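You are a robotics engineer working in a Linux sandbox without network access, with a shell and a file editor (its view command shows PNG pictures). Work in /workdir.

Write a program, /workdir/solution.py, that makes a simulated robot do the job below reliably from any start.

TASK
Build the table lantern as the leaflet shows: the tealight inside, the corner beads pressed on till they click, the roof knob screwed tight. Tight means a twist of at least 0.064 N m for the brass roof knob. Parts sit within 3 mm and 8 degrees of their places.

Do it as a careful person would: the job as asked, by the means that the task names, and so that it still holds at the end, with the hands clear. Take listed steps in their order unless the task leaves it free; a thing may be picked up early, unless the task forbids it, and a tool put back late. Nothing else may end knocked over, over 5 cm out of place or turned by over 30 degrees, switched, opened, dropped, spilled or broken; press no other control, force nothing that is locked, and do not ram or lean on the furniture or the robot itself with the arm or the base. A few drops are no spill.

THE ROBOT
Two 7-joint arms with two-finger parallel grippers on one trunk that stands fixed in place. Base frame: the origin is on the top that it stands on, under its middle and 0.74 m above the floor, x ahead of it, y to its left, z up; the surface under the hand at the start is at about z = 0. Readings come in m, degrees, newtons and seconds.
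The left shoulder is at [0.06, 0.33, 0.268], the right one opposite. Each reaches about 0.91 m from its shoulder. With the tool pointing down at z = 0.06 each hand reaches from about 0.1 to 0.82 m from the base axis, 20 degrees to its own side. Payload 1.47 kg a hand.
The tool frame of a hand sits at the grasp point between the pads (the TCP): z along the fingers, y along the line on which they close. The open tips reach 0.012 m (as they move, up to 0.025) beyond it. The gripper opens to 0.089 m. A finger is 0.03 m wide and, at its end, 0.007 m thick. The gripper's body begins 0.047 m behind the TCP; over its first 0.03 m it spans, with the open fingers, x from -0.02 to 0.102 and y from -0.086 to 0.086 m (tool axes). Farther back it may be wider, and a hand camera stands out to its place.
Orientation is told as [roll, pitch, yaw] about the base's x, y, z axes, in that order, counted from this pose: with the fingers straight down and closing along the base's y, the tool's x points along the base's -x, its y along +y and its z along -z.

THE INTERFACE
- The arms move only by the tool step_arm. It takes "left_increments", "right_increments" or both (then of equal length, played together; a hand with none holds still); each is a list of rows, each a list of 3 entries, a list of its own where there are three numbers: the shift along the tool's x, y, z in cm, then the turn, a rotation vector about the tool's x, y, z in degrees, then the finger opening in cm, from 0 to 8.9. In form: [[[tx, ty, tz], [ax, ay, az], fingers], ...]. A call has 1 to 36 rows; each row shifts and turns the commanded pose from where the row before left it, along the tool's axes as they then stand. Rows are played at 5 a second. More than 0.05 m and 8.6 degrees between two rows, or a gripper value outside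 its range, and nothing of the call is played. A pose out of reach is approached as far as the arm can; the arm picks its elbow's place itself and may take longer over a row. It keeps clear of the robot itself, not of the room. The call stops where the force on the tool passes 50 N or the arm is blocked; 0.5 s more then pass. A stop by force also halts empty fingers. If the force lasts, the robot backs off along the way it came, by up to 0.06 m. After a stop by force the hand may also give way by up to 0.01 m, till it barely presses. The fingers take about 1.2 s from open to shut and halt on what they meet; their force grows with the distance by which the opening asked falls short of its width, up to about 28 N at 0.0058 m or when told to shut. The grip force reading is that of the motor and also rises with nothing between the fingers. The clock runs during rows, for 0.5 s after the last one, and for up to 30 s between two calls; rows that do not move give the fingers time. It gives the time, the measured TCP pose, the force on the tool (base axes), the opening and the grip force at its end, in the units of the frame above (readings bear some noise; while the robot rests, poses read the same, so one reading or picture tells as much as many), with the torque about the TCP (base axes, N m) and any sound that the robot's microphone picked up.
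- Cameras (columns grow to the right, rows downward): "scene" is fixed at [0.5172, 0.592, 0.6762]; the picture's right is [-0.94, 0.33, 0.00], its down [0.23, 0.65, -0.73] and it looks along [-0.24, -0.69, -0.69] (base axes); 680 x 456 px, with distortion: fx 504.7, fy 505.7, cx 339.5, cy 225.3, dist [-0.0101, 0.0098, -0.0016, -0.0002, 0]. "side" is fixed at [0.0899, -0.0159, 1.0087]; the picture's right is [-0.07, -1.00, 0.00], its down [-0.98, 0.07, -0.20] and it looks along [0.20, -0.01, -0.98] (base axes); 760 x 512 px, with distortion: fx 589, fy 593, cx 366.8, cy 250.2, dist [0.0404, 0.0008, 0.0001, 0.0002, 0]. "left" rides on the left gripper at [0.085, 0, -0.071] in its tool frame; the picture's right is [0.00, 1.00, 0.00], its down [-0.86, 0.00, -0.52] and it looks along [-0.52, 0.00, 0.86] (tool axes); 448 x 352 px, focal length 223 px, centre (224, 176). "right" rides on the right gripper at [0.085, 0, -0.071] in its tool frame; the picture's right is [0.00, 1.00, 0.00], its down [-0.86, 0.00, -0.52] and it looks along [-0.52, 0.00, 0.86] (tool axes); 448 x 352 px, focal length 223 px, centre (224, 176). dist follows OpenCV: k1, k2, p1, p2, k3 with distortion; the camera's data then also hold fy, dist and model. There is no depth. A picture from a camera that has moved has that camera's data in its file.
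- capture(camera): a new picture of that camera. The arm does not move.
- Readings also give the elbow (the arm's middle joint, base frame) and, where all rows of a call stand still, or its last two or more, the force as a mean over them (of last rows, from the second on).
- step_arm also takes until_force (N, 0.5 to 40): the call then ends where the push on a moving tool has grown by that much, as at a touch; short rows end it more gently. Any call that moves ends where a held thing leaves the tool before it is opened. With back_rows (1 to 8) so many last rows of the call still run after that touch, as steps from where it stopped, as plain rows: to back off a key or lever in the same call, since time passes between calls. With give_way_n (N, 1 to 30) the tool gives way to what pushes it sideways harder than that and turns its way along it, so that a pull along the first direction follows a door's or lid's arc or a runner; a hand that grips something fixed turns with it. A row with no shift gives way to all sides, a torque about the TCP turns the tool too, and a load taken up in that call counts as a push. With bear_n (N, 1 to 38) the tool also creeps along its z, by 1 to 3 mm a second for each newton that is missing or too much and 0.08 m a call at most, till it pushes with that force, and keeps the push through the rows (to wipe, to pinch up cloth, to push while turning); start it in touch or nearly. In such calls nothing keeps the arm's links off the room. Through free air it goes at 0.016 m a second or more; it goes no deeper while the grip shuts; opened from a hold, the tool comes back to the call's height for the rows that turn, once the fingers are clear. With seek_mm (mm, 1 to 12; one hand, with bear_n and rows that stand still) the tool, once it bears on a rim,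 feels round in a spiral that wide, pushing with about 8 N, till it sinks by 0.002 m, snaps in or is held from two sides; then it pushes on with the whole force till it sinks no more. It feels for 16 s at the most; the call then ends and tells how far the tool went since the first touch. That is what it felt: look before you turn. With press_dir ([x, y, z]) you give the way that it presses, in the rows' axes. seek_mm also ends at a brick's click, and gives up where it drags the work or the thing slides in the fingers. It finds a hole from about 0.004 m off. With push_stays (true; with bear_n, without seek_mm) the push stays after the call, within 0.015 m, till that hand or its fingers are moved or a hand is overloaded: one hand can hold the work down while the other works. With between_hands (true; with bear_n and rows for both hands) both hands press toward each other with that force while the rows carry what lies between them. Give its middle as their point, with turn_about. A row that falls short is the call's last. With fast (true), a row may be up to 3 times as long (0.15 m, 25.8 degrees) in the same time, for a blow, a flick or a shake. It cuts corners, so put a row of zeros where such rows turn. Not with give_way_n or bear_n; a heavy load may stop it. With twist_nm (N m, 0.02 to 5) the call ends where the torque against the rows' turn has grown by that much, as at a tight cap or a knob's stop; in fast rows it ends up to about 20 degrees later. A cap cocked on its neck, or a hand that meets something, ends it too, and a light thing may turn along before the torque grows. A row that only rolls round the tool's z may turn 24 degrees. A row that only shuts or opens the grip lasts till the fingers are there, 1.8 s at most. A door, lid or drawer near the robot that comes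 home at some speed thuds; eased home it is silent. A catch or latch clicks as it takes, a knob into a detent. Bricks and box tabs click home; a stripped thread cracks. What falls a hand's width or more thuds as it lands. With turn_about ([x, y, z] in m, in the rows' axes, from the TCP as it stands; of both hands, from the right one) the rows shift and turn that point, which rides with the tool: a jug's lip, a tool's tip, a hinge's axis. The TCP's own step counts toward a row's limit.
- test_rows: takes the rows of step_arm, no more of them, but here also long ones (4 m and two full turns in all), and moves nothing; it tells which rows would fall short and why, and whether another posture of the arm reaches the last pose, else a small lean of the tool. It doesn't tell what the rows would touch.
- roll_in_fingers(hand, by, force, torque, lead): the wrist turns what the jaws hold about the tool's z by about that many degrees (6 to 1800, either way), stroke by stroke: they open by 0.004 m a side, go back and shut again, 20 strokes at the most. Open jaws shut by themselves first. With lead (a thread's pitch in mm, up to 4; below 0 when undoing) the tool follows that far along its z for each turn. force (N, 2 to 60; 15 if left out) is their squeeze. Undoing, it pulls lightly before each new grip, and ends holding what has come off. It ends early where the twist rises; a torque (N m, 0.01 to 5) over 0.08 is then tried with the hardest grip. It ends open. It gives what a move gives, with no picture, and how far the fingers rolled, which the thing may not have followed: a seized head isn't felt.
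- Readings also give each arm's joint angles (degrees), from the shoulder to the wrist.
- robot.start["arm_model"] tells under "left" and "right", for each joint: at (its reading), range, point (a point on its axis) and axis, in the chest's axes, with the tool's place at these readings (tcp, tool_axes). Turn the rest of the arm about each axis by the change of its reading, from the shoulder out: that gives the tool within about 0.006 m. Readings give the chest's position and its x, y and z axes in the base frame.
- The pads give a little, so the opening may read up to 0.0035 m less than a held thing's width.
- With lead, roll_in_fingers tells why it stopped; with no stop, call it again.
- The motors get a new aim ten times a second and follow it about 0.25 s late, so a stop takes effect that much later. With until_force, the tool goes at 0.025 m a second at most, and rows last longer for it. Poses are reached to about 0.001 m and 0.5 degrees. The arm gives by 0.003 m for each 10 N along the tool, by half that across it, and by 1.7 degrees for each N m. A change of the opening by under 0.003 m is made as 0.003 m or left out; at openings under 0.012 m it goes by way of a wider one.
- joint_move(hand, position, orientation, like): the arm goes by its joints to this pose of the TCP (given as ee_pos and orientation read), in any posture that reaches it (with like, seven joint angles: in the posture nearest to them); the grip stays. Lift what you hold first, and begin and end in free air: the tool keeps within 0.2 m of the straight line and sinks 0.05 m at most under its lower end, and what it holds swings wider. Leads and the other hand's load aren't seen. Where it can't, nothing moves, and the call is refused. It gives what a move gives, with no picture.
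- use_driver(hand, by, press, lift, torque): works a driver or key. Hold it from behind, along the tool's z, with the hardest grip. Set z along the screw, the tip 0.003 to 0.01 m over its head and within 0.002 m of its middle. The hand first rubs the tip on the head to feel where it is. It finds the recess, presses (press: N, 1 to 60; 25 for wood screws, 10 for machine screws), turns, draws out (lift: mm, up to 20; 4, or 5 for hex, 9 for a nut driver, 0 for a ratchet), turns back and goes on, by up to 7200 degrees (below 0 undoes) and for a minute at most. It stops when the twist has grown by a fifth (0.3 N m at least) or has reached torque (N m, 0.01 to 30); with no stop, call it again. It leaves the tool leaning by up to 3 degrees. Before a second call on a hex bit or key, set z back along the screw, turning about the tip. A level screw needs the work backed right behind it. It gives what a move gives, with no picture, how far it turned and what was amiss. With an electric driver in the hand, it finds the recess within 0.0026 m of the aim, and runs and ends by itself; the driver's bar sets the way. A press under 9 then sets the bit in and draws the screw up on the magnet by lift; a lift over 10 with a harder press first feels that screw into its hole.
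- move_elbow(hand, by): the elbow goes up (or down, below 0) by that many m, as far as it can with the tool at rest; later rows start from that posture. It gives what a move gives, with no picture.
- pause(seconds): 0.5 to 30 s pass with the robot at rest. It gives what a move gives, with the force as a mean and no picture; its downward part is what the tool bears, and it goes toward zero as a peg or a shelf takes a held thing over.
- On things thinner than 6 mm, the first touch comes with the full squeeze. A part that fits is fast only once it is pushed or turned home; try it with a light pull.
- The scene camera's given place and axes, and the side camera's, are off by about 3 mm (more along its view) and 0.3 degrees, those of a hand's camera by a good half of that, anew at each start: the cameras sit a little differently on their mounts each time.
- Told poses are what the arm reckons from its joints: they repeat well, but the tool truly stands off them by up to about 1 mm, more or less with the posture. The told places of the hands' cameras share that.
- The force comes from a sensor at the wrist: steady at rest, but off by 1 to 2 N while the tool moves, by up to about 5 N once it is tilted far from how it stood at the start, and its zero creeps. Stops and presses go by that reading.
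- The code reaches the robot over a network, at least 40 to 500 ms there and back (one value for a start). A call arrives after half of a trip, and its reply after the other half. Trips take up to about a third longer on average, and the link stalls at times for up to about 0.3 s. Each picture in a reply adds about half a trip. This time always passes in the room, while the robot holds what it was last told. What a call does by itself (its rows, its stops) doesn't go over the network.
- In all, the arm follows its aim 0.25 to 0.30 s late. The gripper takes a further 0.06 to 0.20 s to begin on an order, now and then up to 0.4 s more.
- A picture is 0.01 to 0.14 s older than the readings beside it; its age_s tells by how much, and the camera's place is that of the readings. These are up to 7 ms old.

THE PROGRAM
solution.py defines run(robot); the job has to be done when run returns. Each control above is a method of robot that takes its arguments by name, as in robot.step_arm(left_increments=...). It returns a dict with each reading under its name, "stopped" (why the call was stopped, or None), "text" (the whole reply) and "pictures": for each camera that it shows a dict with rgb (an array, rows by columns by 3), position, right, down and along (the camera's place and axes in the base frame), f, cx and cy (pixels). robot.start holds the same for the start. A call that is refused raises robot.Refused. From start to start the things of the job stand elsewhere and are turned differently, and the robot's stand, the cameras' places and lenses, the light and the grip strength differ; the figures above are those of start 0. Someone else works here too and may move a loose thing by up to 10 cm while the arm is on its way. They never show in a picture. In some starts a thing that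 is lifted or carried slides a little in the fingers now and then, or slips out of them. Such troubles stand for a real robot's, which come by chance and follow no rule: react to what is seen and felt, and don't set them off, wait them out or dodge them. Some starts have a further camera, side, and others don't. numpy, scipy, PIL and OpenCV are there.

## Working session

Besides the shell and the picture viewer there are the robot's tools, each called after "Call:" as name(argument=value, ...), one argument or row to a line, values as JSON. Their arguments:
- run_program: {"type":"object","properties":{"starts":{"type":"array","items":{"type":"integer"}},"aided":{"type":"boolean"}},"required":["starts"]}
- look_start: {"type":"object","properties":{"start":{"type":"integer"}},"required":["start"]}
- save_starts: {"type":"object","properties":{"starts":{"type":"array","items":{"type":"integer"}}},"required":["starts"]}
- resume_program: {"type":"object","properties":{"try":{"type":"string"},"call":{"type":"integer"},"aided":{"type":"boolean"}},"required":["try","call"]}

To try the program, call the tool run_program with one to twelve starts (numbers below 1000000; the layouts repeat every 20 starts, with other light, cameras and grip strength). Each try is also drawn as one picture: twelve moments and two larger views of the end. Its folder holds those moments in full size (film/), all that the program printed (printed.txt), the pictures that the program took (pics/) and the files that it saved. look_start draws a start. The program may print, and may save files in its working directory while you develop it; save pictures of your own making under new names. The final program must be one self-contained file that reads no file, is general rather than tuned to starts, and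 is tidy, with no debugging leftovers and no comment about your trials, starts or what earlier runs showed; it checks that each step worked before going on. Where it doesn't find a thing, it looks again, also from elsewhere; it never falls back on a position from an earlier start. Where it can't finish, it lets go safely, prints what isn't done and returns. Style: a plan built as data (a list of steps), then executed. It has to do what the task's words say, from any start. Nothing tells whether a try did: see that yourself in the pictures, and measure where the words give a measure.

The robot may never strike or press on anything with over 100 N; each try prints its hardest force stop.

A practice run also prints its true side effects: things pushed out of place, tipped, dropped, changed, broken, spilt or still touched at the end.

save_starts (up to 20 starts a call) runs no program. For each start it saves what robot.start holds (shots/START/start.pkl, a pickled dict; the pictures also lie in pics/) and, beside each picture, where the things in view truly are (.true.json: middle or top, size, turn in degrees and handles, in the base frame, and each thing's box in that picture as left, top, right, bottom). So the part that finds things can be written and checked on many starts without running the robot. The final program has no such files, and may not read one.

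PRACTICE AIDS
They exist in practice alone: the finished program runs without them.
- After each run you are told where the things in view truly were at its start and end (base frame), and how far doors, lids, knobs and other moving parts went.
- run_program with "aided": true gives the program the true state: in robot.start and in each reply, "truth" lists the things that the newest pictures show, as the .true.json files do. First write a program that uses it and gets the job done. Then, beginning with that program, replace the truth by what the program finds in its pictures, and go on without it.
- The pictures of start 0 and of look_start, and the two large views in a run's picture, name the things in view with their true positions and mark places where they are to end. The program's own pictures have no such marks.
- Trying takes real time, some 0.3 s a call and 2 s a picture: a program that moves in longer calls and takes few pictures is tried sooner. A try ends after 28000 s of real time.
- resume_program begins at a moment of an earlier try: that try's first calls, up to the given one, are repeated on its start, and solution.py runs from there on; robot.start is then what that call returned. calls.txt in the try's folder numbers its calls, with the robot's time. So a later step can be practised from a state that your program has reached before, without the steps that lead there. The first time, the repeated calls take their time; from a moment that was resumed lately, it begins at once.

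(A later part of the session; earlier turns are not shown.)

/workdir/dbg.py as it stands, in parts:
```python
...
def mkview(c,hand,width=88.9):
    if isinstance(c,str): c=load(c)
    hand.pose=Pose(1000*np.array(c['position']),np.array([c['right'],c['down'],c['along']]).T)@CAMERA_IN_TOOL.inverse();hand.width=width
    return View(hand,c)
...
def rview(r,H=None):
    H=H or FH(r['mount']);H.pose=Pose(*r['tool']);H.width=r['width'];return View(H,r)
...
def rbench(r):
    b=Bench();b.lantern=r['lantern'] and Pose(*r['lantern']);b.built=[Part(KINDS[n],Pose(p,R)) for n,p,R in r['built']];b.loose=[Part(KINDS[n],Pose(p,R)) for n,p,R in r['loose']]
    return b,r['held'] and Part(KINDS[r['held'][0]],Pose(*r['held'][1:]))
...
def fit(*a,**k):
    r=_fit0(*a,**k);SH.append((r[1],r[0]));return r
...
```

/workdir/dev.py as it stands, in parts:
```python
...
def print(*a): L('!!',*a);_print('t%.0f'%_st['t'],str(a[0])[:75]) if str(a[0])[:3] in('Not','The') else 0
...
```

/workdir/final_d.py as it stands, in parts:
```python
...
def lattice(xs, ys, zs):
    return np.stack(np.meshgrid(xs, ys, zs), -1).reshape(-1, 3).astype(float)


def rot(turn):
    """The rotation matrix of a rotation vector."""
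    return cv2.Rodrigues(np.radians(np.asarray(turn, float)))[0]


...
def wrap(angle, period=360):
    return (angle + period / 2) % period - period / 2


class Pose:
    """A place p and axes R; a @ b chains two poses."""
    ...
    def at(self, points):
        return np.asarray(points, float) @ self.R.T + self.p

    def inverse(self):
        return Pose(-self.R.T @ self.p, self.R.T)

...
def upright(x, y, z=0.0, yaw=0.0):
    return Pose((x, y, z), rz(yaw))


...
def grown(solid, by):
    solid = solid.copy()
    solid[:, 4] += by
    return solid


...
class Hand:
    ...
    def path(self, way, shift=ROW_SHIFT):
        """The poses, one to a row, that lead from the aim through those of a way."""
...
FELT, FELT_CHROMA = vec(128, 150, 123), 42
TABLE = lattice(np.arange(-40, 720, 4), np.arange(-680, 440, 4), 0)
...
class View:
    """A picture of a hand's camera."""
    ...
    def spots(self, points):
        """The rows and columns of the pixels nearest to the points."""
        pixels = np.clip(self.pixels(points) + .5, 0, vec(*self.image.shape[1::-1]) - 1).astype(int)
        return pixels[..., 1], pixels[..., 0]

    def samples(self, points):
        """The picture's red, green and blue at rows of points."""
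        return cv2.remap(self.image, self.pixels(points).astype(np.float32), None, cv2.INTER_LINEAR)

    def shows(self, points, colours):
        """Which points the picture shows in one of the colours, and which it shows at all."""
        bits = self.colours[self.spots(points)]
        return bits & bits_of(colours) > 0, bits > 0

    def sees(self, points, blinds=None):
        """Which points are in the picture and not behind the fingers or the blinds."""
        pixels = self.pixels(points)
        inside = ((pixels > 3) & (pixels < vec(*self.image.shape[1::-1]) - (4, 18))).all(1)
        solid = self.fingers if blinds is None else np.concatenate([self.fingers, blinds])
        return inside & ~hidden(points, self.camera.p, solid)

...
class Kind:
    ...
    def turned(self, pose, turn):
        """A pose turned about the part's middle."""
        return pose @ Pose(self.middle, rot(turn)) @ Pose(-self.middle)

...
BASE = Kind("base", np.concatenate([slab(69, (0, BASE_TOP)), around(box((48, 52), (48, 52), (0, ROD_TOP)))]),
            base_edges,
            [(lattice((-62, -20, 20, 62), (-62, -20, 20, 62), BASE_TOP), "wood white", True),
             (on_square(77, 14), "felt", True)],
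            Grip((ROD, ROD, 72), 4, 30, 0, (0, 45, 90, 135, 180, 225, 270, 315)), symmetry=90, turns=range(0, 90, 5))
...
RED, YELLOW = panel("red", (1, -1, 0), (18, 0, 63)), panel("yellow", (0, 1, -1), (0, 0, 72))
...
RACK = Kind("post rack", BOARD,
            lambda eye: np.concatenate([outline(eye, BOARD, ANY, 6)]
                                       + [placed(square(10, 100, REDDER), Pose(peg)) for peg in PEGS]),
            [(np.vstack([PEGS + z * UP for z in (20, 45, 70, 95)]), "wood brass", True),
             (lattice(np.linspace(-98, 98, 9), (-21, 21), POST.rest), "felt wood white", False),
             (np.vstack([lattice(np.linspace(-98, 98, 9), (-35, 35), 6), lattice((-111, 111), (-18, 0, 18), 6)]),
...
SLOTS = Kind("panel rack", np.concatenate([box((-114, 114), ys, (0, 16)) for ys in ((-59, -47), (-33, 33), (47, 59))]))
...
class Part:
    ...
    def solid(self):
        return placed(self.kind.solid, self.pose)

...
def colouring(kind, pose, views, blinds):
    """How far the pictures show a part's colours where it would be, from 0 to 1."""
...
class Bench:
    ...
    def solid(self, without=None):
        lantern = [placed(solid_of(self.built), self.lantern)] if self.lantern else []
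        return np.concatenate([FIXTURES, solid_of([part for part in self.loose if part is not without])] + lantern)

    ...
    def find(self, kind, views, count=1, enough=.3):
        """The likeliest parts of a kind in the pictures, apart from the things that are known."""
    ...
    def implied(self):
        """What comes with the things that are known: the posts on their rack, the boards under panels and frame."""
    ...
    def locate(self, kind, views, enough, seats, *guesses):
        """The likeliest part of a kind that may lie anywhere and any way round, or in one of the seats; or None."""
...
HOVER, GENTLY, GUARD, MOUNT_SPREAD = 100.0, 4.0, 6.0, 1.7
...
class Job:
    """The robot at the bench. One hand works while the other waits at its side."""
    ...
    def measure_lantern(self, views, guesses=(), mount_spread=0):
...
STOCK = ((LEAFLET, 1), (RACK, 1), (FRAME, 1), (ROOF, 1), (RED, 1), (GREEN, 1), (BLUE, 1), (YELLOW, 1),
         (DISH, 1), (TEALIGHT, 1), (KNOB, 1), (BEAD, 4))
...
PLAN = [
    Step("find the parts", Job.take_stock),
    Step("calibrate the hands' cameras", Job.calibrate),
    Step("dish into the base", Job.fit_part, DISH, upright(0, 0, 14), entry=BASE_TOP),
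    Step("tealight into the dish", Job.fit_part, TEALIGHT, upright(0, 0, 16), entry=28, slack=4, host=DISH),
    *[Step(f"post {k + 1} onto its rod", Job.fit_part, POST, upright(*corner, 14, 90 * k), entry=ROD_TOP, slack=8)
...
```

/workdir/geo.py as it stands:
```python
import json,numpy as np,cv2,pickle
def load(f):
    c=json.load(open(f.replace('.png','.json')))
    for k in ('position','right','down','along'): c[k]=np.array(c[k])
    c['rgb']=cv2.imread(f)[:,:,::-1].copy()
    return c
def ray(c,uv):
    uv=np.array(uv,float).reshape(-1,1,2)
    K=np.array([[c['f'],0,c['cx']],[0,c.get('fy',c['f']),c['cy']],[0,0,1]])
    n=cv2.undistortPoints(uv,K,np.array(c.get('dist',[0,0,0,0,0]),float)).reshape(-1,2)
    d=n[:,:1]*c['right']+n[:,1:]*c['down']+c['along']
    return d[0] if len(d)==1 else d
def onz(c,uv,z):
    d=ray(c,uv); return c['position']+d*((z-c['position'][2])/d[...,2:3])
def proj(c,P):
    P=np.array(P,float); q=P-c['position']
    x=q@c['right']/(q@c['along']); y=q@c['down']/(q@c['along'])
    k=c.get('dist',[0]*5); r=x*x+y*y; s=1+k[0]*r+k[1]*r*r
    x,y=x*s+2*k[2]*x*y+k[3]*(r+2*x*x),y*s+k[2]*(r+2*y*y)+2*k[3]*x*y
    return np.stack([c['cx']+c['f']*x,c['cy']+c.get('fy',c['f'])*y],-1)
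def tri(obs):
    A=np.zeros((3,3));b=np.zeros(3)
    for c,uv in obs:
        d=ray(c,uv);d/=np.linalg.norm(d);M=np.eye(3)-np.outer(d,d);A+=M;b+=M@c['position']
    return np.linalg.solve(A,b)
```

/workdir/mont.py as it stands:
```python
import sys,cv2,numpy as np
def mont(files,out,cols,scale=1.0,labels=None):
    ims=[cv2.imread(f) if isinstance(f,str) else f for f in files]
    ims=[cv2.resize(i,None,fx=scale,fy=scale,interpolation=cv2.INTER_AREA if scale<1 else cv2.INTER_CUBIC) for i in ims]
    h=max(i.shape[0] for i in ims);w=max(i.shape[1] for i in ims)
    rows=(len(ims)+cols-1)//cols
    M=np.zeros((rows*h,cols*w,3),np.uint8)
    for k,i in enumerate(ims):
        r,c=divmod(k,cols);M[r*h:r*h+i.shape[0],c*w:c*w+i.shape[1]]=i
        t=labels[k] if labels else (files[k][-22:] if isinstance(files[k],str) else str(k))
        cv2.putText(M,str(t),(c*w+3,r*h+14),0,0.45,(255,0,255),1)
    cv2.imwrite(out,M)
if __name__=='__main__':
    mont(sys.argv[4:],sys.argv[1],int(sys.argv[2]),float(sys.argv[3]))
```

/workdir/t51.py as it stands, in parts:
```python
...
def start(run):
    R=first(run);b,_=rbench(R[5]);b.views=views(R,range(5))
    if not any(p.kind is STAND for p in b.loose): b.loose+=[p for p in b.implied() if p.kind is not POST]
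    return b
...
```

```bash
cd /workdir; ls runs/056_start217/pics/*.png | wc -l; python3 pp.py 056 217 "*range(50,98)" 8 .5; cat src/e_find.py src/f_bench.py
```

```text
110


# ---------------------------------------------------------------- finding by colour

CELL, RIM = 3.0, 80
GRID = lattice(np.arange(-60 - RIM * CELL, 720 + RIM * CELL, CELL),
               np.arange(-700 - RIM * CELL, 460 + RIM * CELL, CELL), 0)
GRID = GRID.reshape(-1, len(set(GRID[:, 0])), 3)
PLACES = GRID[RIM:-RIM, RIM:-RIM]


def shares(layers, points):
    """For each place on the table, the share of the points that fall on set cells of their layers."""
    rows, columns = PLACES.shape[:2]
    total = np.zeros((rows, columns), np.uint8)
    for (x, y), layer in zip(np.rint(points[:, :2] / CELL).astype(int) + RIM, layers):
        total += layer[y:y + rows, x:x + columns]
    return total.astype(np.float32) / len(points)


def likeness(kind, views):
    """For each place the turn at which the pictures show the kind's signs best, and how well.

    Felt that any picture shows through the part speaks against it.
    """
    @functools.cache
    def seen(view, z):
        return view.colours[view.spots(GRID + (z + kind.rest) * UP)]

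    @functools.cache
    def layer(view, z, colours, wanted):
        return np.uint8((seen(view, z) > 0) & ((seen(view, z) & bits_of(colours) > 0) == wanted))

    def share(view, yaw, points, colours, wanted=True):
        return shares([layer(view, round(z), colours, wanted) for z in points[:, 2]], points @ rz(yaw).T)

    body, results = kind.signs[0][0], []
    for yaw in kind.turns:
        scores = [np.prod([share(view, yaw, *sign) / np.maximum(share(view, yaw, sign[0], "any"), .8)
                           for sign in kind.signs], 0) for view in views]
        sightings = sum(share(view, yaw, body, "any") for view in views)
        see_through = np.max([share(view, yaw, body, "felt") for view in views], 0)
        results.append((np.max(scores, 0) + sum(scores) / np.maximum(sightings, 1)) / 2 * (1 - see_through))
    return np.take(kind.turns, np.argmax(results, 0)), np.max(results, 0)


def candidates(kind, views, most):
    """The poses at which the pictures show the kind's colours best, each with its likeness."""
    yaws, scores = (a.ravel() for a in likeness(kind, views))
    places = PLACES.reshape(-1, 3) + kind.rest * UP
    for _ in range(most):
        best = scores.argmax()
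        if scores[best] < .2:
            return
        distance = np.linalg.norm(places - places[best], axis=1)
        weight = np.maximum(scores - .85 * scores[best], 0) * (distance < 10)
        yield upright(*(weight @ places / weight.sum()), yaws[best]), scores[best]
        scores[distance < 22] = 0


def evidence(kind, view, known):
    """How much each pixel speaks for a part: a patch of its colours, not too wide, that no known thing explains."""
    own = np.uint8(view.colours & bits_of(kind.signs[0][1]) > 0)
    if kind.motif:
        cv2.drawContours(own, cv2.findContours(own, cv2.RETR_EXTERNAL, cv2.CHAIN_APPROX_NONE)[0], -1, 1, cv2.FILLED)
    width = max(kind.grip.width, 2 * np.median(kind.solid[0, 4])) * view.focal / view.camera.p[2]
    wide = cv2.morphologyEx(own, cv2.MORPH_OPEN, np.ones((int(2.5 * width) | 1,) * 2))
    boards = (heights(known)[1] < 19) & (known[:, 4].max(1) > 30)
    felt, explained = view.colours & bits_of("felt") > own, view.covered(known[~boards]) | (wide > 0)
    speaks = np.select([felt, view.colours == 0, explained],
                       [-1, 0, (1 if kind.vivid else .3) * own - .15], 1.5 * own - .5)
    return cv2.GaussianBlur(speaks, (0, 0), .8)


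def colouring(kind, pose, views, blinds):
    """How far the pictures show a part's colours where it would be, from 0 to 1."""
    points, colours = pose.at(kind.filling), kind.signs[0][1]
    seen = [(view, points[view.sees(points, blinds)]) for view in views]
    own, pale = (np.concatenate([view.shows(points, names)[0] for view, points in seen] + [[0]]).mean()
                 for names in (colours, colours + " wood white"))
    return min(pale, .5 + 2 * own)


def tumbles(kind, views, known, most):
    """The poses, in any stance, in which a part covers the most evidence. A swarm of guesses climbs to them."""
    maps, chance = [evidence(kind, view, known) for view in views], np.random.default_rng(0)
    body = kind.filling - kind.middle
    faces = np.prod(np.ptp(kind.body, axis=0) + 3) / (np.ptp(kind.body, axis=0) + 3)

    def score(places, turns):
        points, total = places[:, None] + body @ turns.swapaxes(1, 2), 0
        for view, layer in zip(views, maps):
            sight = (places - view.camera.p)[:, None] @ turns
            area = abs(sight[:, 0]) @ faces / np.maximum(np.linalg.norm(sight, axis=(1, 2)), 100) ** 3
            total += layer[view.spots(points)].mean(1) * area * view.camera.p[2] ** 2 / faces.max()
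        return total / len(views) - .02 * np.maximum(-points[..., 2].min(1), 0)

    room = np.vstack([TABLE + z * UP for z in (5, 18, 35, 60, 95, 128)])
    weight = np.maximum(sum(layer[view.spots(room)] for view, layer in zip(views, maps)), 1e-2) ** 3
    on_a_face = Rotation.create_group("O").as_matrix()
    resting = chance.choice([rz(yaw) for yaw in range(90)], 4000) @ chance.choice(on_a_face, 4000)
    turns = np.concatenate([resting, Rotation.random(4000, random_state=0).as_matrix()])
    places = chance.choice(room, 8000, p=weight / weight.sum()) - (turns @ chance.choice(body, 8000)[..., None])[..., 0]
    scores = score(places, turns)
    for size in np.geomspace(1, .06, 120):
        keep = np.argsort(-scores)[:600]
        places, turns, scores = places[keep], turns[keep], scores[keep]
        steps = size * chance.normal(size=(600, 6)) * chance.random((600, 1))
        trial = places + 14 * steps[:, :3], Rotation.from_rotvec(.6 * steps[:, 3:]).as_matrix() @ turns
        gain = score(*trial) - scores
        for now, then in zip((places, turns, scores), (*trial, scores + gain)):
            now[gain > 0] = then[gain > 0]
    for _ in range(most):
        best = scores.argmax()
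        if scores[best] > .05:
            yield Pose(places[best], turns[best] if kind.symmetry else None) @ Pose(-kind.middle)
        scores[np.linalg.norm(places - places[best], axis=1) < 8 + np.ptp(kind.body) / 5] = 0


def groove_turn(view, post, trust):
    """The quarter turn that makes a post's -x and -y the sides that show a notch in its top; trust favours none."""
    side = np.vstack([lattice((-8.6, -7), (-.9, .9), 100), lattice(-7.5, (-5.5, 5.5), 100)])
    colours = view.samples(post.at([side @ rz(turn).T for turn in (0, 90, 180, 270)]))
    plain = colours[:, 4:].mean(1, keepdims=True)
    notch = np.sort(np.linalg.norm(colours[:, :4] - plain, axis=2))[:, 2:].mean(1) / np.linalg.norm(plain, axis=(1, 2))
    return 90 * np.argmax(notch + np.roll(notch, -1) + (trust, 0, 0, 0))


def rail_turn(views, frame):
    """The quarter turn that lays a frame's x along the rails that show through it."""
    fits = [(view, *fit(FRAME.edges, frame, [view], (4, 4, 0, 0, 0, 5))) for view in views]
    return max((0, 90), key=lambda turn: sum(
        view.agreement(placed(STAND.edges(view.camera.p), pose.at_height(0) @ upright(0, 0, 0, turn)))
        for view, pose, share in fits if share > .6))


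HOLE_AXES = np.array([rz(bearing) @ rot((0, tilt, 0)) for tilt in range(0, 121, 8) for bearing in range(0, 360, 8)])


def hole_way(views, part):
    """The way in which a ball's dark hole faces, or None if no picture shows it."""
    flat = part.kind.radius - 1.5
    middle, dark, seen = part.pose.at(part.kind.middle), 0, 0
    for view in views:
        light = view.samples(middle + np.vstack([on_ring(.8, flat, 4), on_ring(4, flat, 8)]) @ HOLE_AXES.swapaxes(1, 2))
        light = light.sum(2) + 30
        weight = np.clip(3 * HOLE_AXES[:, :, 2] @ (view.camera.p - middle) / norm(view.camera.p - middle) - .9, 0, 1)
        dark, seen = dark + weight * (1 - light[:, :4].mean(1) / np.sort(light[:, 4:])[:, 1]), seen + weight
    score = dark / np.maximum(seen, 1)
    return HOLE_AXES[np.argmax(score), :, 2] if np.max(score) > .2 else None


def as_it_lies(kind, pose, views):
    """The part that fills a shape, with what the pictures tell about which way up it is."""
    if kind.radius:
        part = Part(kind, Pose(pose.at(kind.middle) - kind.middle))
        return replace(part, hole=hole_way(views, part))
    if kind.motif and pose.lean > 15:
        spots = [[kind.motif, vec(*kind.motif) * (-1, 1, 1)]]
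        pose = max((pose, kind.turned(pose, (0, 180, 0))),
                   key=lambda pose: sum(view.samples(pose.at(spots)).min(2).sum() for view in views))
    return Part(kind, pose if pose.lean > 2 else upright(*pose.p, pose.yaw))


# ---------------------------------------------------------------- what is where

TRAVEL, LOOKOUT = 260.0, 380.0
ARM_FOOT = np.concatenate([column(64, (0, 12)), column(56, (0, 330)), box((-135, 0), (-30, 30), (0, 45))])
WALL = box((730, 760), (-900, 900), (0, 900))
FIXTURES = np.concatenate([box((-300, 900), (-900, 900), (-20, 0)), WALL, column(50, (0, 70)),
                           box((-110, 60), (-28, 28), (70, 105)), box((-120, 25), (-22, 22), (105, 500)),
                           placed(ARM_FOOT, upright(60, 330)), placed(ARM_FOOT, upright(60, -330))])
SHOULDERS = np.concatenate([placed(column(100, (0, 400)), upright(60, y)) for y in (330, -330)])


def standing(kind, pose):
    return upright(*pose.p[:2], kind.rest, pose.yaw if kind.symmetry else 0)


class Bench:
    """The parts on the table, and the lantern with what is built into it, in its own frame."""

    def __init__(self):
        self.views, self.loose, self.homes, self.lantern = [], [], {}, None
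        self.built = [Part(BASE, Pose())]

    def solid(self, without=None):
        lantern = [placed(solid_of(self.built), self.lantern)] if self.lantern else []
        return np.concatenate([FIXTURES, solid_of([part for part in self.loose if part is not without])] + lantern)

    def lantern_edges(self, eye):
        edges = edges_of([part for part in self.built if part.kind in (BASE, POST, FRAME)], self.built)(eye)
        return edges[~hidden(edges[:, 0], eye, grown(solid_of(self.built), -.6))]

    def find(self, kind, views, count=1, enough=.3):
        """The likeliest parts of a kind in the pictures, apart from the things that are known."""
        known, found = grown(self.solid()[1:], 3), []
        for pose, likeness in candidates(kind, views, count + 10):
            if not inside(pose.at([(0, 0, 5)]), known).any() and len(found) < count + 3:
                pose, share = max((fit(kind.edges_in_rack, pose.nudged((0, 0, 0, *turn)), [view],
                                       (4, 4, 0, kind.lean, 0, 5)) for view in views for turn in kind.stances),
                                  key=lambda result: result[1])
                found.append((likeness * share, Part(kind, standing(kind, pose))))
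        found.sort(key=lambda result: -result[0])
        return [part for score, part in found[:count] if score > enough]

    def implied(self):
        """What comes with the things that are known: the posts on their rack, the boards under panels and frame."""
        panels = np.array([part.pose.p for part in self.loose if part.kind.motif])
        if len(panels) == 4:
            middle = panels.mean(0)
            yield Part(SLOTS, upright(*middle[:2], 0, heading(np.linalg.svd(panels - middle)[2][0])))
        for part in self.loose:
            if part.kind is RACK:
                yield from (Part(POST, part.pose @ Pose(peg)) for peg in PEGS)
            elif part.kind is FRAME:
                yield Part(STAND, part.pose.at_height(0) @ upright(0, 0, 0, rail_turn(self.views, part.pose)))

    def bears(self, part):
        """Whether a part could rest where it is: on the table or on things of this job, and not sunk into any."""
        things = self.solid()[len(FIXTURES):]
        height = heights(part.solid)[0].min()
        borne = height < 5 + np.ptp(part.kind.body) / 12 or gap(part.solid, things) < 15
        return borne and inside(part.pose.at(part.kind.body), grown(self.solid(), -2)).mean() < .1

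    def locate(self, kind, views, enough, seats, *guesses):
        """The likeliest part of a kind that may lie anywhere and any way round, or in one of the seats; or None."""
        known, best, seats = self.solid()[1:], None, [self.lantern @ seat for seat in seats]
        guesses = [*seats, *guesses, *(part.pose for part in self.find(kind, views, enough=.2))]
        plain = [(guess.nudged((0, 0, 0, *turn)), (4, 4, 1, kind.lean, .3, 5), .15)
                 for guess in guesses if guess.lean < 8 for turn in kind.stances]
        tumbled = [(kind.turned(kind.turned(guess, turn), (180 * (guess.lean > 90), 0, 0)), (4, 4, 4, 5, 5, 5), 0)
                   for guess in (*guesses, *tumbles(kind, views, grown(known, 2), 5)) for turn in kind.alike]
        for guess, spread, bonus in plain + tumbled:
            seeing = [view for view in views if view.sees(guess.at(kind.filling), grown(known, -2)).mean() > .4]
            if len(seeing) > len(views) // 4:
                spread = vec(*spread) * np.repeat((1, kind.symmetry > 0), 3)
                pose, share = fit(kind.edges_at(guess), guess, seeing, spread, (6, 4, 3, 2, 1.5), grown(known, -.6))
                merit = share * (1 + bonus) * min(1, .3 + colouring(kind, pose, seeing, grown(known, -2)))
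                seated = any(norm(pose.p - seat.p) < 4 for seat in seats)
                if merit > enough and (seated or self.bears(Part(kind, pose))):
                    best, enough = as_it_lies(kind, pose, seeing), merit
        return best

    def cluttered(self, points):
        """Which points no survey picture shows against bare felt."""
        return ~np.any([view.shows(points, "felt")[0] for view in self.views], 0)

    def clutter(self, tool, opening, below):
        """How many corners of the gripper, of those below a height, are not over bare felt; the lowest count most."""
        points = tool.at(hull(opening))
        points = points[points[:, 2] < below]
        return self.cluttered(points) @ np.where(points[:, 2] < 15, 12, 1)

    def free_spots(self):
        """Places on the bare felt, the roomiest first."""
        spots = lattice(np.arange(200, 480, 20), np.arange(-520, 280, 20), 0)
        known, room = self.solid()[1:], np.zeros(len(spots))
        for radius in range(10, 100, 10):
            points = (spots[:, None] + on_ring(radius, 3)).reshape(-1, 3)
            free = ~(self.cluttered(points) | inside(points, grown(known, 5))).reshape(len(spots), -1).any(1)
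            room[free & (room == radius - 10)] = radius
        return [(spots[k], room[k]) for k in np.argsort(-room, kind="stable")]


# ---------------------------------------------------------------- choosing grips

RAILS = 1.3    # the gap between finger tips that roll a ball, in its radii
MEETING_HEIGHT = 230.0
MEETING_PLACES = lattice((280, 400), (-130, 0, 130), MEETING_HEIGHT)


def twins(kind, pose):
    """The poses in which a part looks the same as in this one."""
    return [pose @ upright(0, 0, 0, turn) for turn in range(0, 360, kind.symmetry or 30)]


def holds(part, grip):
    """The poses of the tool, in a part's frame, in which it can hold the part without touching what that lies on."""
    lies = part.pose.p[2] < MEETING_HEIGHT - 40
    down = -np.sign(part.pose.R[2]) * (np.arange(3) == np.argmax(abs(part.pose.R[2]))) * lies
    ends = np.concatenate([corners(block) for block in fingers(grip.width)])
    for tilt, twin, turn in itertools.product(grip.tilts, twins(part.kind, Pose()), grip.turns):
        aside = 8 + .75 * grip.inset
        rise = (16 - aside) * np.sin(np.radians(abs(tilt))) + grip.inset * np.cos(np.radians(tilt))
        lean = Pose(R=rot((0, tilt, 0))) @ Pose((aside * np.sign(tilt), 0, grip.inset - tip_reach(grip.width)))
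        hold = twin @ tool_down(*grip.tips, turn).shifted(rise * UP) @ lean
        yield hold.shifted(down * min(0, 1 + max(part.kind.body @ down) - max(hold.at(ends) @ down)))
        if grip.under and part.pose.p[2] > grip.under + 4:
            yield hold.shifted(-grip.under * UP)


def nearest_hold(part, grip, tool):
    seen = part.pose.inverse() @ tool
    return max(holds(part, grip), key=lambda hold: np.sum(seen.R * hold.R) - norm(seen.p - hold.p) / 1000)


def way_out(tool):
    """The steepest way along the pads, in which the fingers go to a part and draw it out."""
    way = UP - tool.R[2, 1] * tool.R[:, 1]
    return way / norm(way)


def room_for(tool, solid, obstacles):
    """The gap between a solid that rides on the tool and the obstacles that rise beside it."""
    solid = placed(solid, tool)
    near = np.linalg.norm((obstacles[:, 0] - tool.p)[:, :2], axis=1) < 230 + np.linalg.norm(obstacles[:, 4], axis=1)
    return gap(solid, obstacles[near & (heights(obstacles)[1] > heights(solid)[0].min() + 3)])


def effort(hand, tool, opening, obstacles):
    """How awkward it is to come down from the height of travel to a pose; infinite if it can't be done."""
    margin = min(hand.margin(tool), hand.margin(tool.at_height(TRAVEL)))
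    wrist = hand.wrist(tool)
    if margin < 0 or abs(wrist) > 152 or tilt_of(tool) > 63 or any(tool.near(pose, 25, 8) for pose in hand.barred):
        return np.inf
    room = room_for(tool, gripper(opening), np.concatenate([obstacles, SHOULDERS]))
    if room < 2.5 or heights(placed(gripper(opening)[len(fingers(opening)):], tool))[0].min() < 14:
        return np.inf
    from_other_arm = norm((tool.p - hand.shoulder * (1, -1, 1))[:2])
    return (.015 * max(0, 50 - margin) ** 2 + .4 * max(0, 14 - room) ** 2 + max(0, 250 - from_other_arm)
            + .2 * max(0, abs(wrist) - 120) + .02 * abs(wrist - hand.joints[6]))


def best_seating(hand, kind, hold, seat, obstacles):
    """The least effort with which a hand can bring a part to its seat, and the tool's pose there."""
    return least((effort(hand, twin @ hold, kind.grip.opening, obstacles), twin @ hold) for twin in twins(kind, seat))


def best_meeting(bench, giver, taker, load, seat):
    """The effort, and the poses of both tools, with which a part best changes hands so that it can be fitted."""
    kind, obstacles, options = load.kind, bench.solid(), [(np.inf, None, None)]
    given, body = load.pose.inverse(), gripper(load.grip.opening)
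    for hold in holds(Part(kind, Pose()), replace(kind.grip, tilts=(0,))):
        if gap(placed(gripper(kind.grip.opening), hold), placed(body, given)) > 4:
            onward = min(best_seating(taker, kind, hold, seat, obstacles)[0], np.inf if kind.motif else 300)
            apart = np.cross(UP, given.R[:, 2]) / norm(given.R[:2, 2]) * tilt_of(given)
            for place, yaw, share in itertools.product(MEETING_PLACES, range(0, 360, 20), (.35, .5)):
                pose = Pose(place, rz(yaw) @ rot(share * apart))
                give, take = pose @ given, pose @ hold
                if giver.sign * (take.R - give.R)[1, 2] > .8 * norm((take.R - give.R)[:, 2]):
                    cost = (effort(giver, give, load.grip.opening, obstacles)
                            + effort(taker, take, kind.grip.opening, obstacles)
                            + onward + max(0, 130 - norm((place - bench.lantern.p)[:2])) / 4)
                    options.append((cost, give, take))
    return least(options)


def pick_options(bench, hands, part, grips):
    """Effort, hand, grip and hold for each way to pick a part up, the easiest first."""
    obstacles, options = bench.solid(without=part), []
    for grip, (rank, hand) in itertools.product(grips, enumerate(hands)):
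        for hold in holds(part, grip):
            tool = part.pose @ hold
            cost = effort(hand, tool, grip.opening, obstacles)
            if cost < np.inf:
                blind = hidden(tool.at([(0, 0, PAD)]), tool.at(CAMERA), obstacles[1:])[0]
                cost += (.5 * bench.clutter(tool, grip.opening, 200) + 1.5 * tilt_of(tool) + 12 * rank
                         + 1.5 * grip.under * hold.p[2] + 60 * blind + 100 * hand.dazzled)
                options.append((cost, hand, grip, hold))
    return sorted(options, key=lambda option: option[0])


def best_carry(bench, hands, part, seat):
    """Effort, hand, grip and hold with which a part best goes straight to its seat."""
    obstacles, best = bench.solid(without=part), (np.inf,)
    for cost, hand, grip, hold in pick_options(bench, hands, part, [part.kind.grip] * (part.hole is None))[:40]:
        if cost < best[0]:
            best = least([best, (cost + best_seating(hand, part.kind, hold, seat, obstacles)[0], hand, grip, hold)])
    return best


def best_relay(bench, hands, part, seat=None):
    """Effort, hand, grip and hold with which a part is best picked up, to be put down or handed over."""
    kind, best = part.kind, (np.inf,)
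    snug = replace(kind.grip, opening=kind.grip.width + 9, turns=(0, 6, 12, 18, 24), tilts=(0, 2, -2, 10, -10))
    grips = [replace(kind.grip, tilts=TILTS), *kind.spares] + [snug] * (kind.radius > 0)
    options = pick_options(bench, hands, part, grips)
    if not options and not kind.symmetry:
        options = pick_options(bench, hands, part, [replace(snug, tilts=(-35, -25, 25, 35))])
    for cost, hand, grip, hold in options[:12]:
        if seat and grip in kind.spares and cost < best[0]:
            taker = next(other for other in hands if other is not hand)
            cost += min(best_meeting(bench, hand, taker, Load(kind, hold.inverse(), grip=grip), seat)[0], 500)
        best = least([best, (cost, hand, grip, hold)])
    return best


def handier_end(bench, hands, post):
    """Either end of a lying post can count as its top; gives the pose in which it is easier to pick up."""
    others = copy.copy(bench)
    others.loose = [part for part in bench.loose if part is not post]
    return min(post.pose, POST.turned(post.pose, (180, 0, 0)),
               key=lambda pose: best_relay(others, hands, Part(POST, pose))[0])


def seat_effort(bench, hands, kind, seat, without):
    """The least effort with which any hand in any hold can bring a part to a seat in the lantern."""
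    part, obstacles = Part(kind, bench.lantern @ seat), bench.solid(without)
    return min(effort(hand, part.pose @ hold, kind.grip.opening, obstacles)
               for hold in holds(part, kind.grip) for hand in hands)


def best_stroke(bench, hand, part):
    """Where the finger tips start and end that roll a ball till its hole is underneath; None if there is no room."""
    radius, obstacles, strokes = part.kind.radius, bench.solid(without=part), []
    above_middle = radius * np.sqrt(1 - RAILS ** 2 / 4)
    over = part.pose.p + (radius + above_middle + tip_reach(RAILS * radius)) * UP
    for bearing in range(0, 360, 15):
        ahead, across = rz(bearing).T[:2]
        angle = np.arctan2(part.hole @ ahead, -part.hole[2]) % (2 * np.pi)
        track = part.pose.p + np.linspace(radius + 6, (angle + 2) * radius, 6)[:, None] * ahead + 3 * UP
        if angle < 3.4 and abs(part.hole @ across) < .16 and not inside(track, grown(obstacles[1:], radius)).any():
            start = over - angle * above_middle / 2 * ahead
            end = start + angle * (radius + above_middle) * ahead
            for yaw in (bearing, bearing + 180):
                tools = [tool_down(*place, yaw) for place in (start, end)]
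                cost = sum(effort(hand, tool, RAILS * radius, obstacles) for tool in tools)
                strokes.append((cost + 150 * abs(part.hole @ across) + 4 * bench.cluttered(track).sum(), tools))
    _, tools = least([(np.inf, None)] + strokes)
    return tools if part.pose.p[2] < 5 else None


def clearing_shift(bench, hands, parts, seat):
    """The shift of the lantern over bare felt after which one of the parts best gets to a seat, or None."""
    trial, options = copy.copy(bench), [(np.inf, None)]
    others, known = np.concatenate([FIXTURES[1:], solid_of(bench.loose)]), grown(bench.solid()[1:], 25)
    rim = placed(square(69, 3, ANY, 0, 4), bench.lantern)
    for distance, bearing in itertools.product((20, 40, 65, 100), range(0, 360, 15)):
        way = rz(bearing + bench.lantern.yaw)[:, 0]
        front = rim[np.cross(rim[:, 1], UP) @ way > .1, 0]
        swept = np.vstack([front + stretch * way for stretch in range(4, distance + 8, 4)])
        if not inside(swept, grown(others, 4)).any() and bench.cluttered(swept[~inside(swept, known)]).sum() < 6:
            trial.lantern = bench.lantern.shifted(distance * way)
            cramped = (sum(max(0, 270 - norm((trial.lantern.p - hand.shoulder)[:2])) for hand in hands)
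                       + sum(3 * max(0, 30 - gap(part.solid, placed(BASE.solid, trial.lantern)))
                             for part in bench.loose if part.kind.radius))
            cost = cramped + .4 * distance + seat_effort(trial, hands, parts[0].kind, seat, parts[0])
            if cost < least(options)[0]:
                options.append((cost + min(best_relay(trial, hands, part)[0] for part in parts), distance * way))
    return least(options)[1]
```

View /workdir/v/a.png

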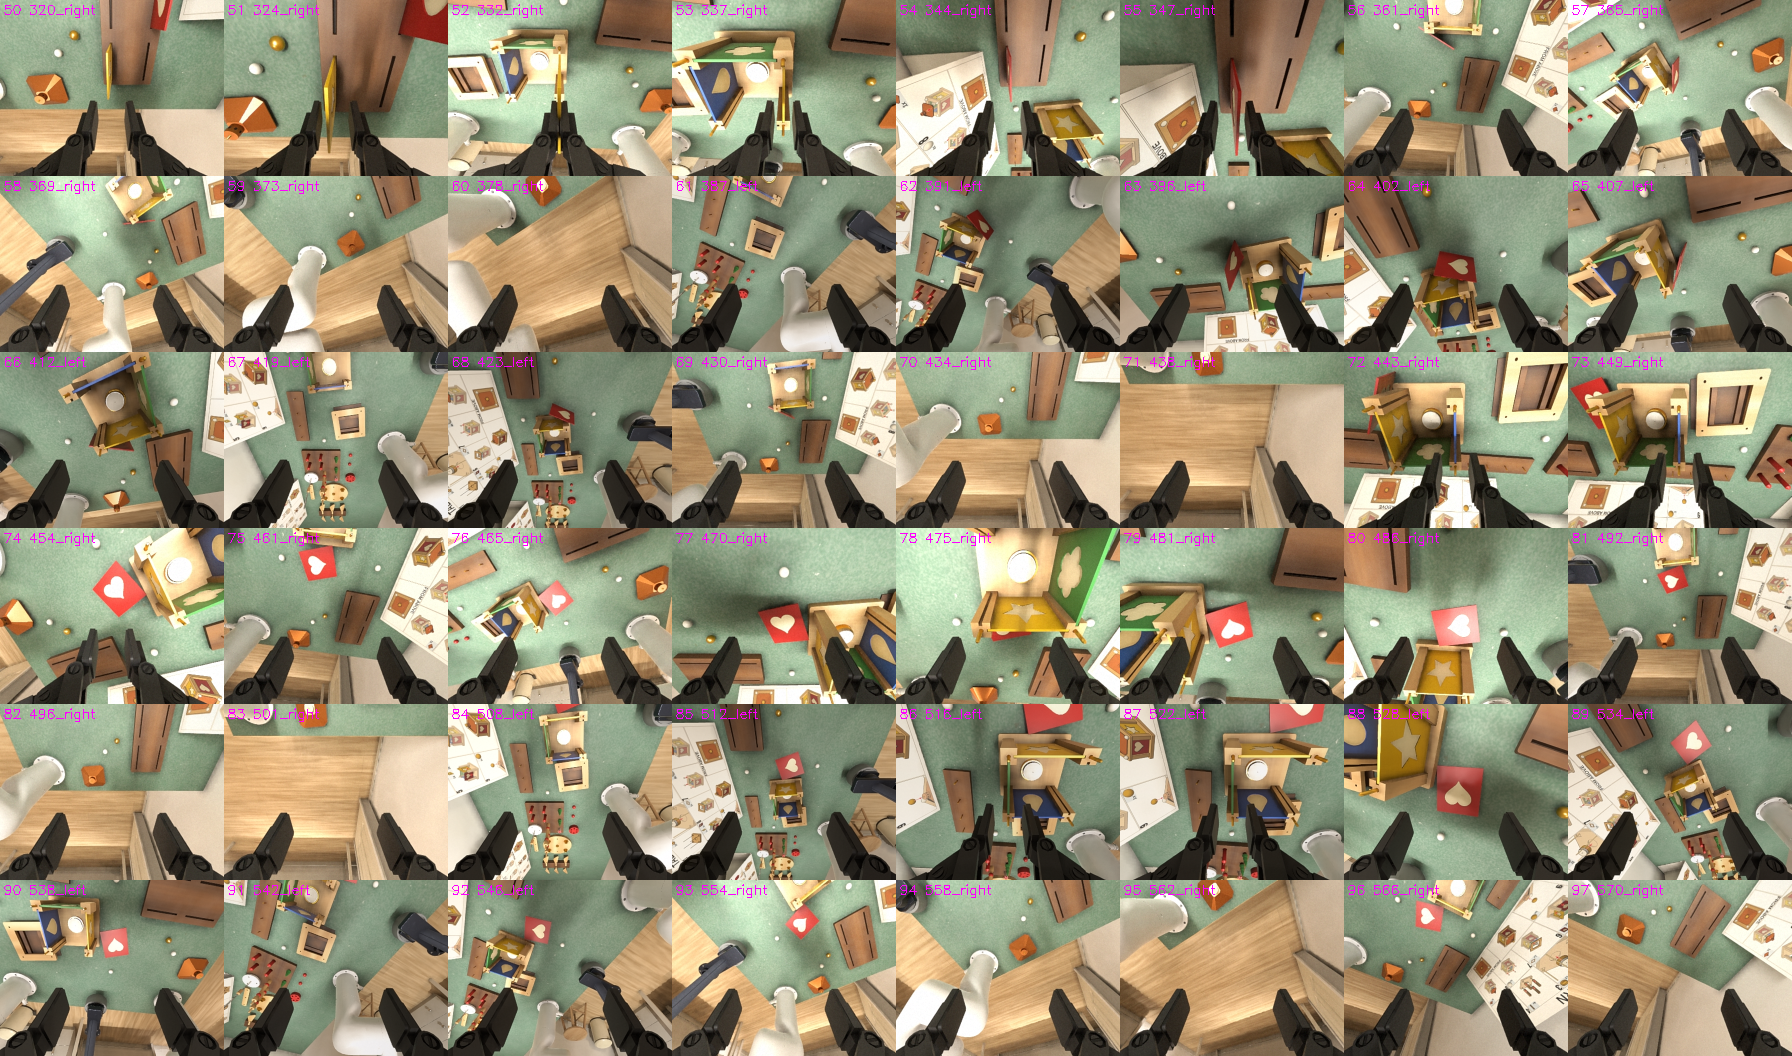

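Call:
save_starts(
  starts=[217,205],
)

```text
shots/217: start.pkl, pics/000_scene.true.json, pics/000_right.true.json, pics/000_left.true.json, pics/000_side.true.json
shots/205: start.pkl, pics/000_scene.true.json, pics/000_right.true.json, pics/000_left.true.json, pics/000_side.true.json
```

```bash
cd /workdir && cat > fr.py <<'E'
# replay of a FINAL-build run from its pics: J=replay('056',217) -> hands with mounts, V(i,width)
import dbg
from dbg import *
class Replay:
    def __init__(s,run,start):
        s.F=sorted((f for f in glob.glob(f'runs/{run}_start{start}/pics/*.png') if '/000_' not in f),key=lambda f:int(f.split('/')[-1].split('_')[0]))
        st=pickle.load(open(f'shots/{start}/start.pkl','rb'));s.job=Job(types.SimpleNamespace(start=st))
        s.H={h.side:h for h in s.job.hands};s.C={k:h.pose.inverse()@View(h,st['pictures'][k]).told for k,h in s.H.items()}
        b=s.bench=s.job.bench;views=b.views=[s.V(i) for i in range(5)]
        b.lantern=b.find(BASE,views)[0].pose;b.lantern=upright(*b.lantern.p,wrap(b.lantern.yaw,90))
        for kind,count in STOCK: b.loose+=b.find(kind,views,count)
        b.loose+=list(b.implied())
        for a in (5,9):
            vs=[s.V(i) for i in range(a,a+4)];s.job.measure_lantern(vs,mount_spread=MOUNT_SPREAD)
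    def V(s,i,width=88.9):
        c=load(s.F[i]);side='left' if 'left' in s.F[i] else 'right';h=s.H[side]
        h.pose=Pose(1000*np.array(c['position']),np.array([c['right'],c['down'],c['along']]).T)@s.C[side].inverse();h.width=width
        return View(h,c)
    def build(s,upto):
        for st in PLAN:
            if st.name.startswith(upto): return st
            if st.kind:
                s.bench.built.append(Part(st.kind,st.seat));s.bench.loose.remove(next(p for p in s.bench.loose if p.kind is st.kind))
E
cat > t84.py <<'E'
from fr import *
R=Replay('056',217);b=R.bench;print([(h.mount,h.dazzled) for h in R.H.values()])
st=R.build('red');b.loose=[p for p in b.loose if p.kind is not RED];b.lantern=upright(345,87,0,6)
true=upright(297,-40,1.5,108)@Pose(R=rot((90,0,0)))@Pose(-RED.middle)
ims=[]
for i in (77,79,80,88,89,90,92,93,96):
    v=R.V(i)
    r=max((fit(RED.edges_anywhere,RED.turned(true,t),[v],(4,4,4,5,5,5),(6,4,3,2,1.5),grown(b.solid()[1:],-.6)) for t in RED.alike),key=lambda r:r[1])
    pts=r[0].at(lattice((-38,38),0,(8,87)));rgb=v.samples(pts[None])[0]
    print(i,'%.2f'%r[1],r[0].at(RED.middle),'col %.2f'%colouring(RED,r[0],[v],grown(b.solid()[1:],-2)),v.shows(pts,'red')[0],rgb.mean(0).round(),v.shows(pts,'wood')[0].sum(),v.shows(pts,'white')[0].sum())
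for I in ((89,90),range(91,96),range(96,101)):
    print(b.locate(RED,[R.V(i) for i in I],.35,[]))
E
python3 t84.py
```

```text
[(array([-0.07, -1.17,  0.83,  0.07, -0.11, -0.08]), np.False_), (array([ 0.3 ,  1.22,  3.1 ,  0.04, -0.15, -0.08]), np.False_)]
77 0.85 [299.95 -38.54   5.63] col 0.93 [ True  True  True  True] [192.  58.  50.] 0 0
79 0.85 [295.1  -38.72   9.28] col 0.97 [ True  True  True False] [240.  91.  81.] 0 0
80 0.85 [295.15 -37.34   9.45] col 0.32 [False  True False False] [254. 152. 143.] 0 0
88 1.00 [297.15 -40.53   1.66] col 0.77 [ True  True  True  True] [161.  64.  59.] 0 0
89 0.97 [298.21 -39.68   1.84] col 0.18 [False  True False False] [203. 109. 103.] 0 0
90 1.00 [297.92 -40.22   1.86] col 0.41 [ True False  True False] [221. 109. 102.] 0 0
92 0.97 [299.31 -40.47   1.32] col 0.58 [False  True False  True] [164.  74.  69.] 0 0
93 0.94 [298.78 -40.48   1.73] col 0.78 [ True  True False  True] [218.  91.  80.] 0 0
96 0.97 [297.77 -40.49   0.97] col 0.53 [ True  True False False] [226. 106. 100.] 0 0
None
Part(kind=Kind(name='red panel', solid=array([[[ 0. ,  0. , 47.5],
        [ 1. ,  0. ,  0. ],
        [ 0. ,  1. ,  0. ],
        [ 0. ,  0. ,  1. ],
        [43.5,  1.5, 47.5]]]), edges=<function panel.<locals>.edges at 0x7f2a04e7e2a0>, signs=[(array([[-38.,   0.,  20.],
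       [-38.,   0.,  33.],
       [-38.,   0.,  46.],
       [-38.,   0.,  59.],
       [-38.,   0.,  72.],
       [-38.,   0.,  85.],
       [ 38.,   0.,  20.],
       [ 38.,   0.,  33.],
       [ 38.,   0.,  46.],
       [ 38.,   0.,  59.],
       [ 38.,   0.,  72.],
       [ 38.,   0.,  85.],
       [-30.,   0.,  85.],
       [-18.,   0.,  85.],
       [ -6.,   0.,  85.],
       [  6.,   0.,  85.],
       [ 18.,   0.,  85.],
       [ 30.,   0.,  85.]]), 'red', True), (array([[-52.,   0.,  20.],
       [-52.,   0.,  33.],
       [-52.,   0.,  46.],
       [-52.,   0.,  59.],
       [-52.,   0.,  72.],
       [-52.,   0.,  85.],
       [ 52.,   0.,  20.],
       [ 52.,   0.,  33.],
       [ 52.,   0.,  46.],
       [ 52.,   0.,  59.],
       [ 52.,   0.,  72.],
       [ 52.,   0.,  85.],
       [-30.,   0., 105.],
       [-18.,   0., 105.],
       [ -6.,   0., 105.],
       [  6.,   0., 105.],
       [ 18.,   0., 105.],
       [ 30.,   0., 105.]]), 'red', False)], grip=Grip(tips=(0, 0, 71), width=3, opening=30, play=20, turns=(0,), tilts=(0, -10, -20, -30, 15, 30, 40), inset=0, under=0), spares=(Grip(tips=(0, 0, 6), width=87, opening=88.9, play=3, turns=(90,), tilts=(90, -90, 75, -75, 105, -105, 60, -60, 120, -120), inset=1, under=0), Grip(tips=(0, 0, 32), width=87, opening=88.9, play=3, turns=(90,), tilts=(90, -90, 75, -75, 105, -105, 60, -60, 120, -120), inset=1, under=0), Grip(tips=(0, 0, 12), width=3, opening=30, play=20, turns=(0,), tilts=(90, -90, 75, -75, 105, -105, 60, -60, 120, -120), inset=-20, under=0)), symmetry=180, rest=4, turns=range(0, 180, 6), stances=((0, 0, 0), (4, 0, 0), (-4, 0, 0)), alike=((0, 0, 0), (0, 90, 0)), motif=(18, 0, 63), lean=2, swing=2, spin=0, sunk=12, vivid=True, radius=0), pose=<dbg.Pose object at 0x7f2a026586b0>, hole=None)
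None
```

```bash
cd /workdir && cat mkloc.py; cat t78.py; ls *.pkl; cat > t85.py <<'E'
from fr import *
import os
def hsv_of(v):
    image=cv2.GaussianBlur(v.image,(3,3),.6)+1;shown=v.colours>0;spots=v.spots(TABLE)
    table=np.vstack([image[spots][shown[spots]],FELT]);g=table[:,1]/table[:,0];felt=np.median(table[g>=np.percentile(g,60)],0)
    hsv=cv2.cvtColor(np.float32(image*FELT/felt),cv2.COLOR_RGB2HSV);hsv[...,0]=(hsv[...,0]+60)%360-60;return hsv
R=Replay('056',217);true=upright(297,-40,1.5,108)@Pose(R=rot((90,0,0)))@Pose(-RED.middle)
for i in (74,75,76,80,81,85,88,89,90,92,93,96,100):
    v=R.V(i);h=hsv_of(v)[v.spots(true.at(lattice((-34,34),0,(14,30,65,81))))];print(i,np.median(h,0))
rows=[]
for d in sorted(glob.glob('runs/04[1-9]_*')+glob.glob('runs/05[01]_*')):
    if not os.path.exists(d+'/views00.pkl'): continue
    f=open(d+'/views00.pkl','rb');rs=[pickle.load(f) for _ in range(14)];b,_=rbench(rs[13])
    for r in rs[:13]:
        v=rview(r);H=hsv_of(v)
        for p in b.loose:
            if p.kind in(SLOTS,RACK):
                pts=p.pose.at(lattice(np.arange(-95,96,10),(-21,21),16 if p.kind is SLOTS else 12));pts=pts[v.sees(pts,grown(b.solid(without=p)[1:],1))]
                if len(pts)>8: rows.append(np.median(H[v.spots(pts)],0))
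rows=np.array(rows);print(len(rows));print(np.percentile(rows,(0,1,5,25,50,75,95,100),axis=0))
print(rows[(rows[:,0]<13)][:40])
E
python3 t85.py
```

```text
# dataset of locate chains: mkloc.py RUN -> loc_RUN.pkl
from dbg import *
import sys,re
out=[]
for d in sorted(glob.glob('runs/%s_*'%sys.argv[1])):
    R=recs(d[5:]);looks=[];step=None;far=None
    for l in open(d+'/log.txt'):
        w=l.split()
        if len(w)<3: continue
        if w[1]=='==': step=' '.join(w[2:])
        if w[1]=='look': looks.append(int(w[2]))
        if w[1]=='locate':
            idx=looks[-int(w[2]):];high=R[idx[0]]['tool'][0][2]>300
            if high: far=dict(run=d[5:],step=step,far=idx,close=None,t=w[0]);out.append(far)
            elif far: far['close']=idx
pickle.dump(out,open('loc_%s.pkl'%sys.argv[1],'wb'));print(len(out))
from dbg import *
import re,sys
old=Kind.edges_at
def new(self,pose): return (lambda eye: outline(eye,self.solid,ANY,4)) if self is POST and pose.lean>45 else old(self,pose)
def show(p): return p and '%s l%.0f'%(p.pose.at(POST.middle).round().astype(int),p.pose.lean)
for d in sorted(sum((glob.glob(f'runs/{r}_*') for r in sys.argv[1].split(',')),[])):
    try: lines=open(d+'/log.txt').read().split('\n')
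    except OSError: continue
    last=-1;step='';R=None
    for l in lines:
        if '==' in l: step=l.split('== ')[1]
        m=re.search(r'look (\d+)',l)
        if m: last=int(m[1])
        m=re.search(r'locate (\d+)',l)
        if m and 'post' in step[:12]:
            R=R or recs(d[5:]);n=int(m[1])
            if last>=len(R): continue
            rs=R[last-n+1:last+1];b,_=rbench(rs[-1]);vs=[rview(r) for r in rs];out=[]
            close=rs[-1]['tool'][0][2]<290
            for f in (old,new):
                Kind.edges_at=f;SH.clear();p=b.locate(POST,vs,.5 if close else .35,())
                s=p and max(s for s,q in SH if norm(q.at(POST.middle)-p.pose.at(POST.middle))<2)
                far=max([s for s,q in SH if q.lean>45 and (not p or norm(q.at(POST.middle)-p.pose.at(POST.middle))>40)]+[0])
                out.append('%s %.2f/%.2f'%(show(p),s or 0,far))
            print(d[5:].replace('_start',':'),l.split()[0],n,'C' if close else 'H',' | '.join(out),flush=True)
drops.pkl
grooves.pkl
loc_035.pkl
loc_036.pkl
loc_037.pkl
new.pkl
old.pkl
roofviews.pkl
t58_042.pkl
t58_043.pkl
74 [  4.05   0.68 201.13]
75 [  3.16   0.7  237.52]
76 [  7.31   0.47 183.15]
80 [  7.9    0.36 185.08]
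81 [  2.98   0.73 222.34]
85 [  3.33   0.56 194.51]
88 [  4.57   0.64 137.55]
89 [  4.45   0.47 228.82]
90 [  4.16   0.53 228.61]
92 [  3.49   0.55 179.68]
93 [  4.19   0.61 191.67]
96 [  3.24   0.55 261.66]
100 [  3.93   0.51 211.21]
1523
[[ 20.01   0.32  56.31]
 [ 23.94   0.38  71.38]
 [ 24.39   0.42  81.55]
 [ 25.03   0.47 104.94]
 [ 25.54   0.5  130.96]
 [ 26.23   0.52 149.82]
 [ 27.76   0.55 167.57]
 [ 86.63   0.59 204.16]]
[]
```

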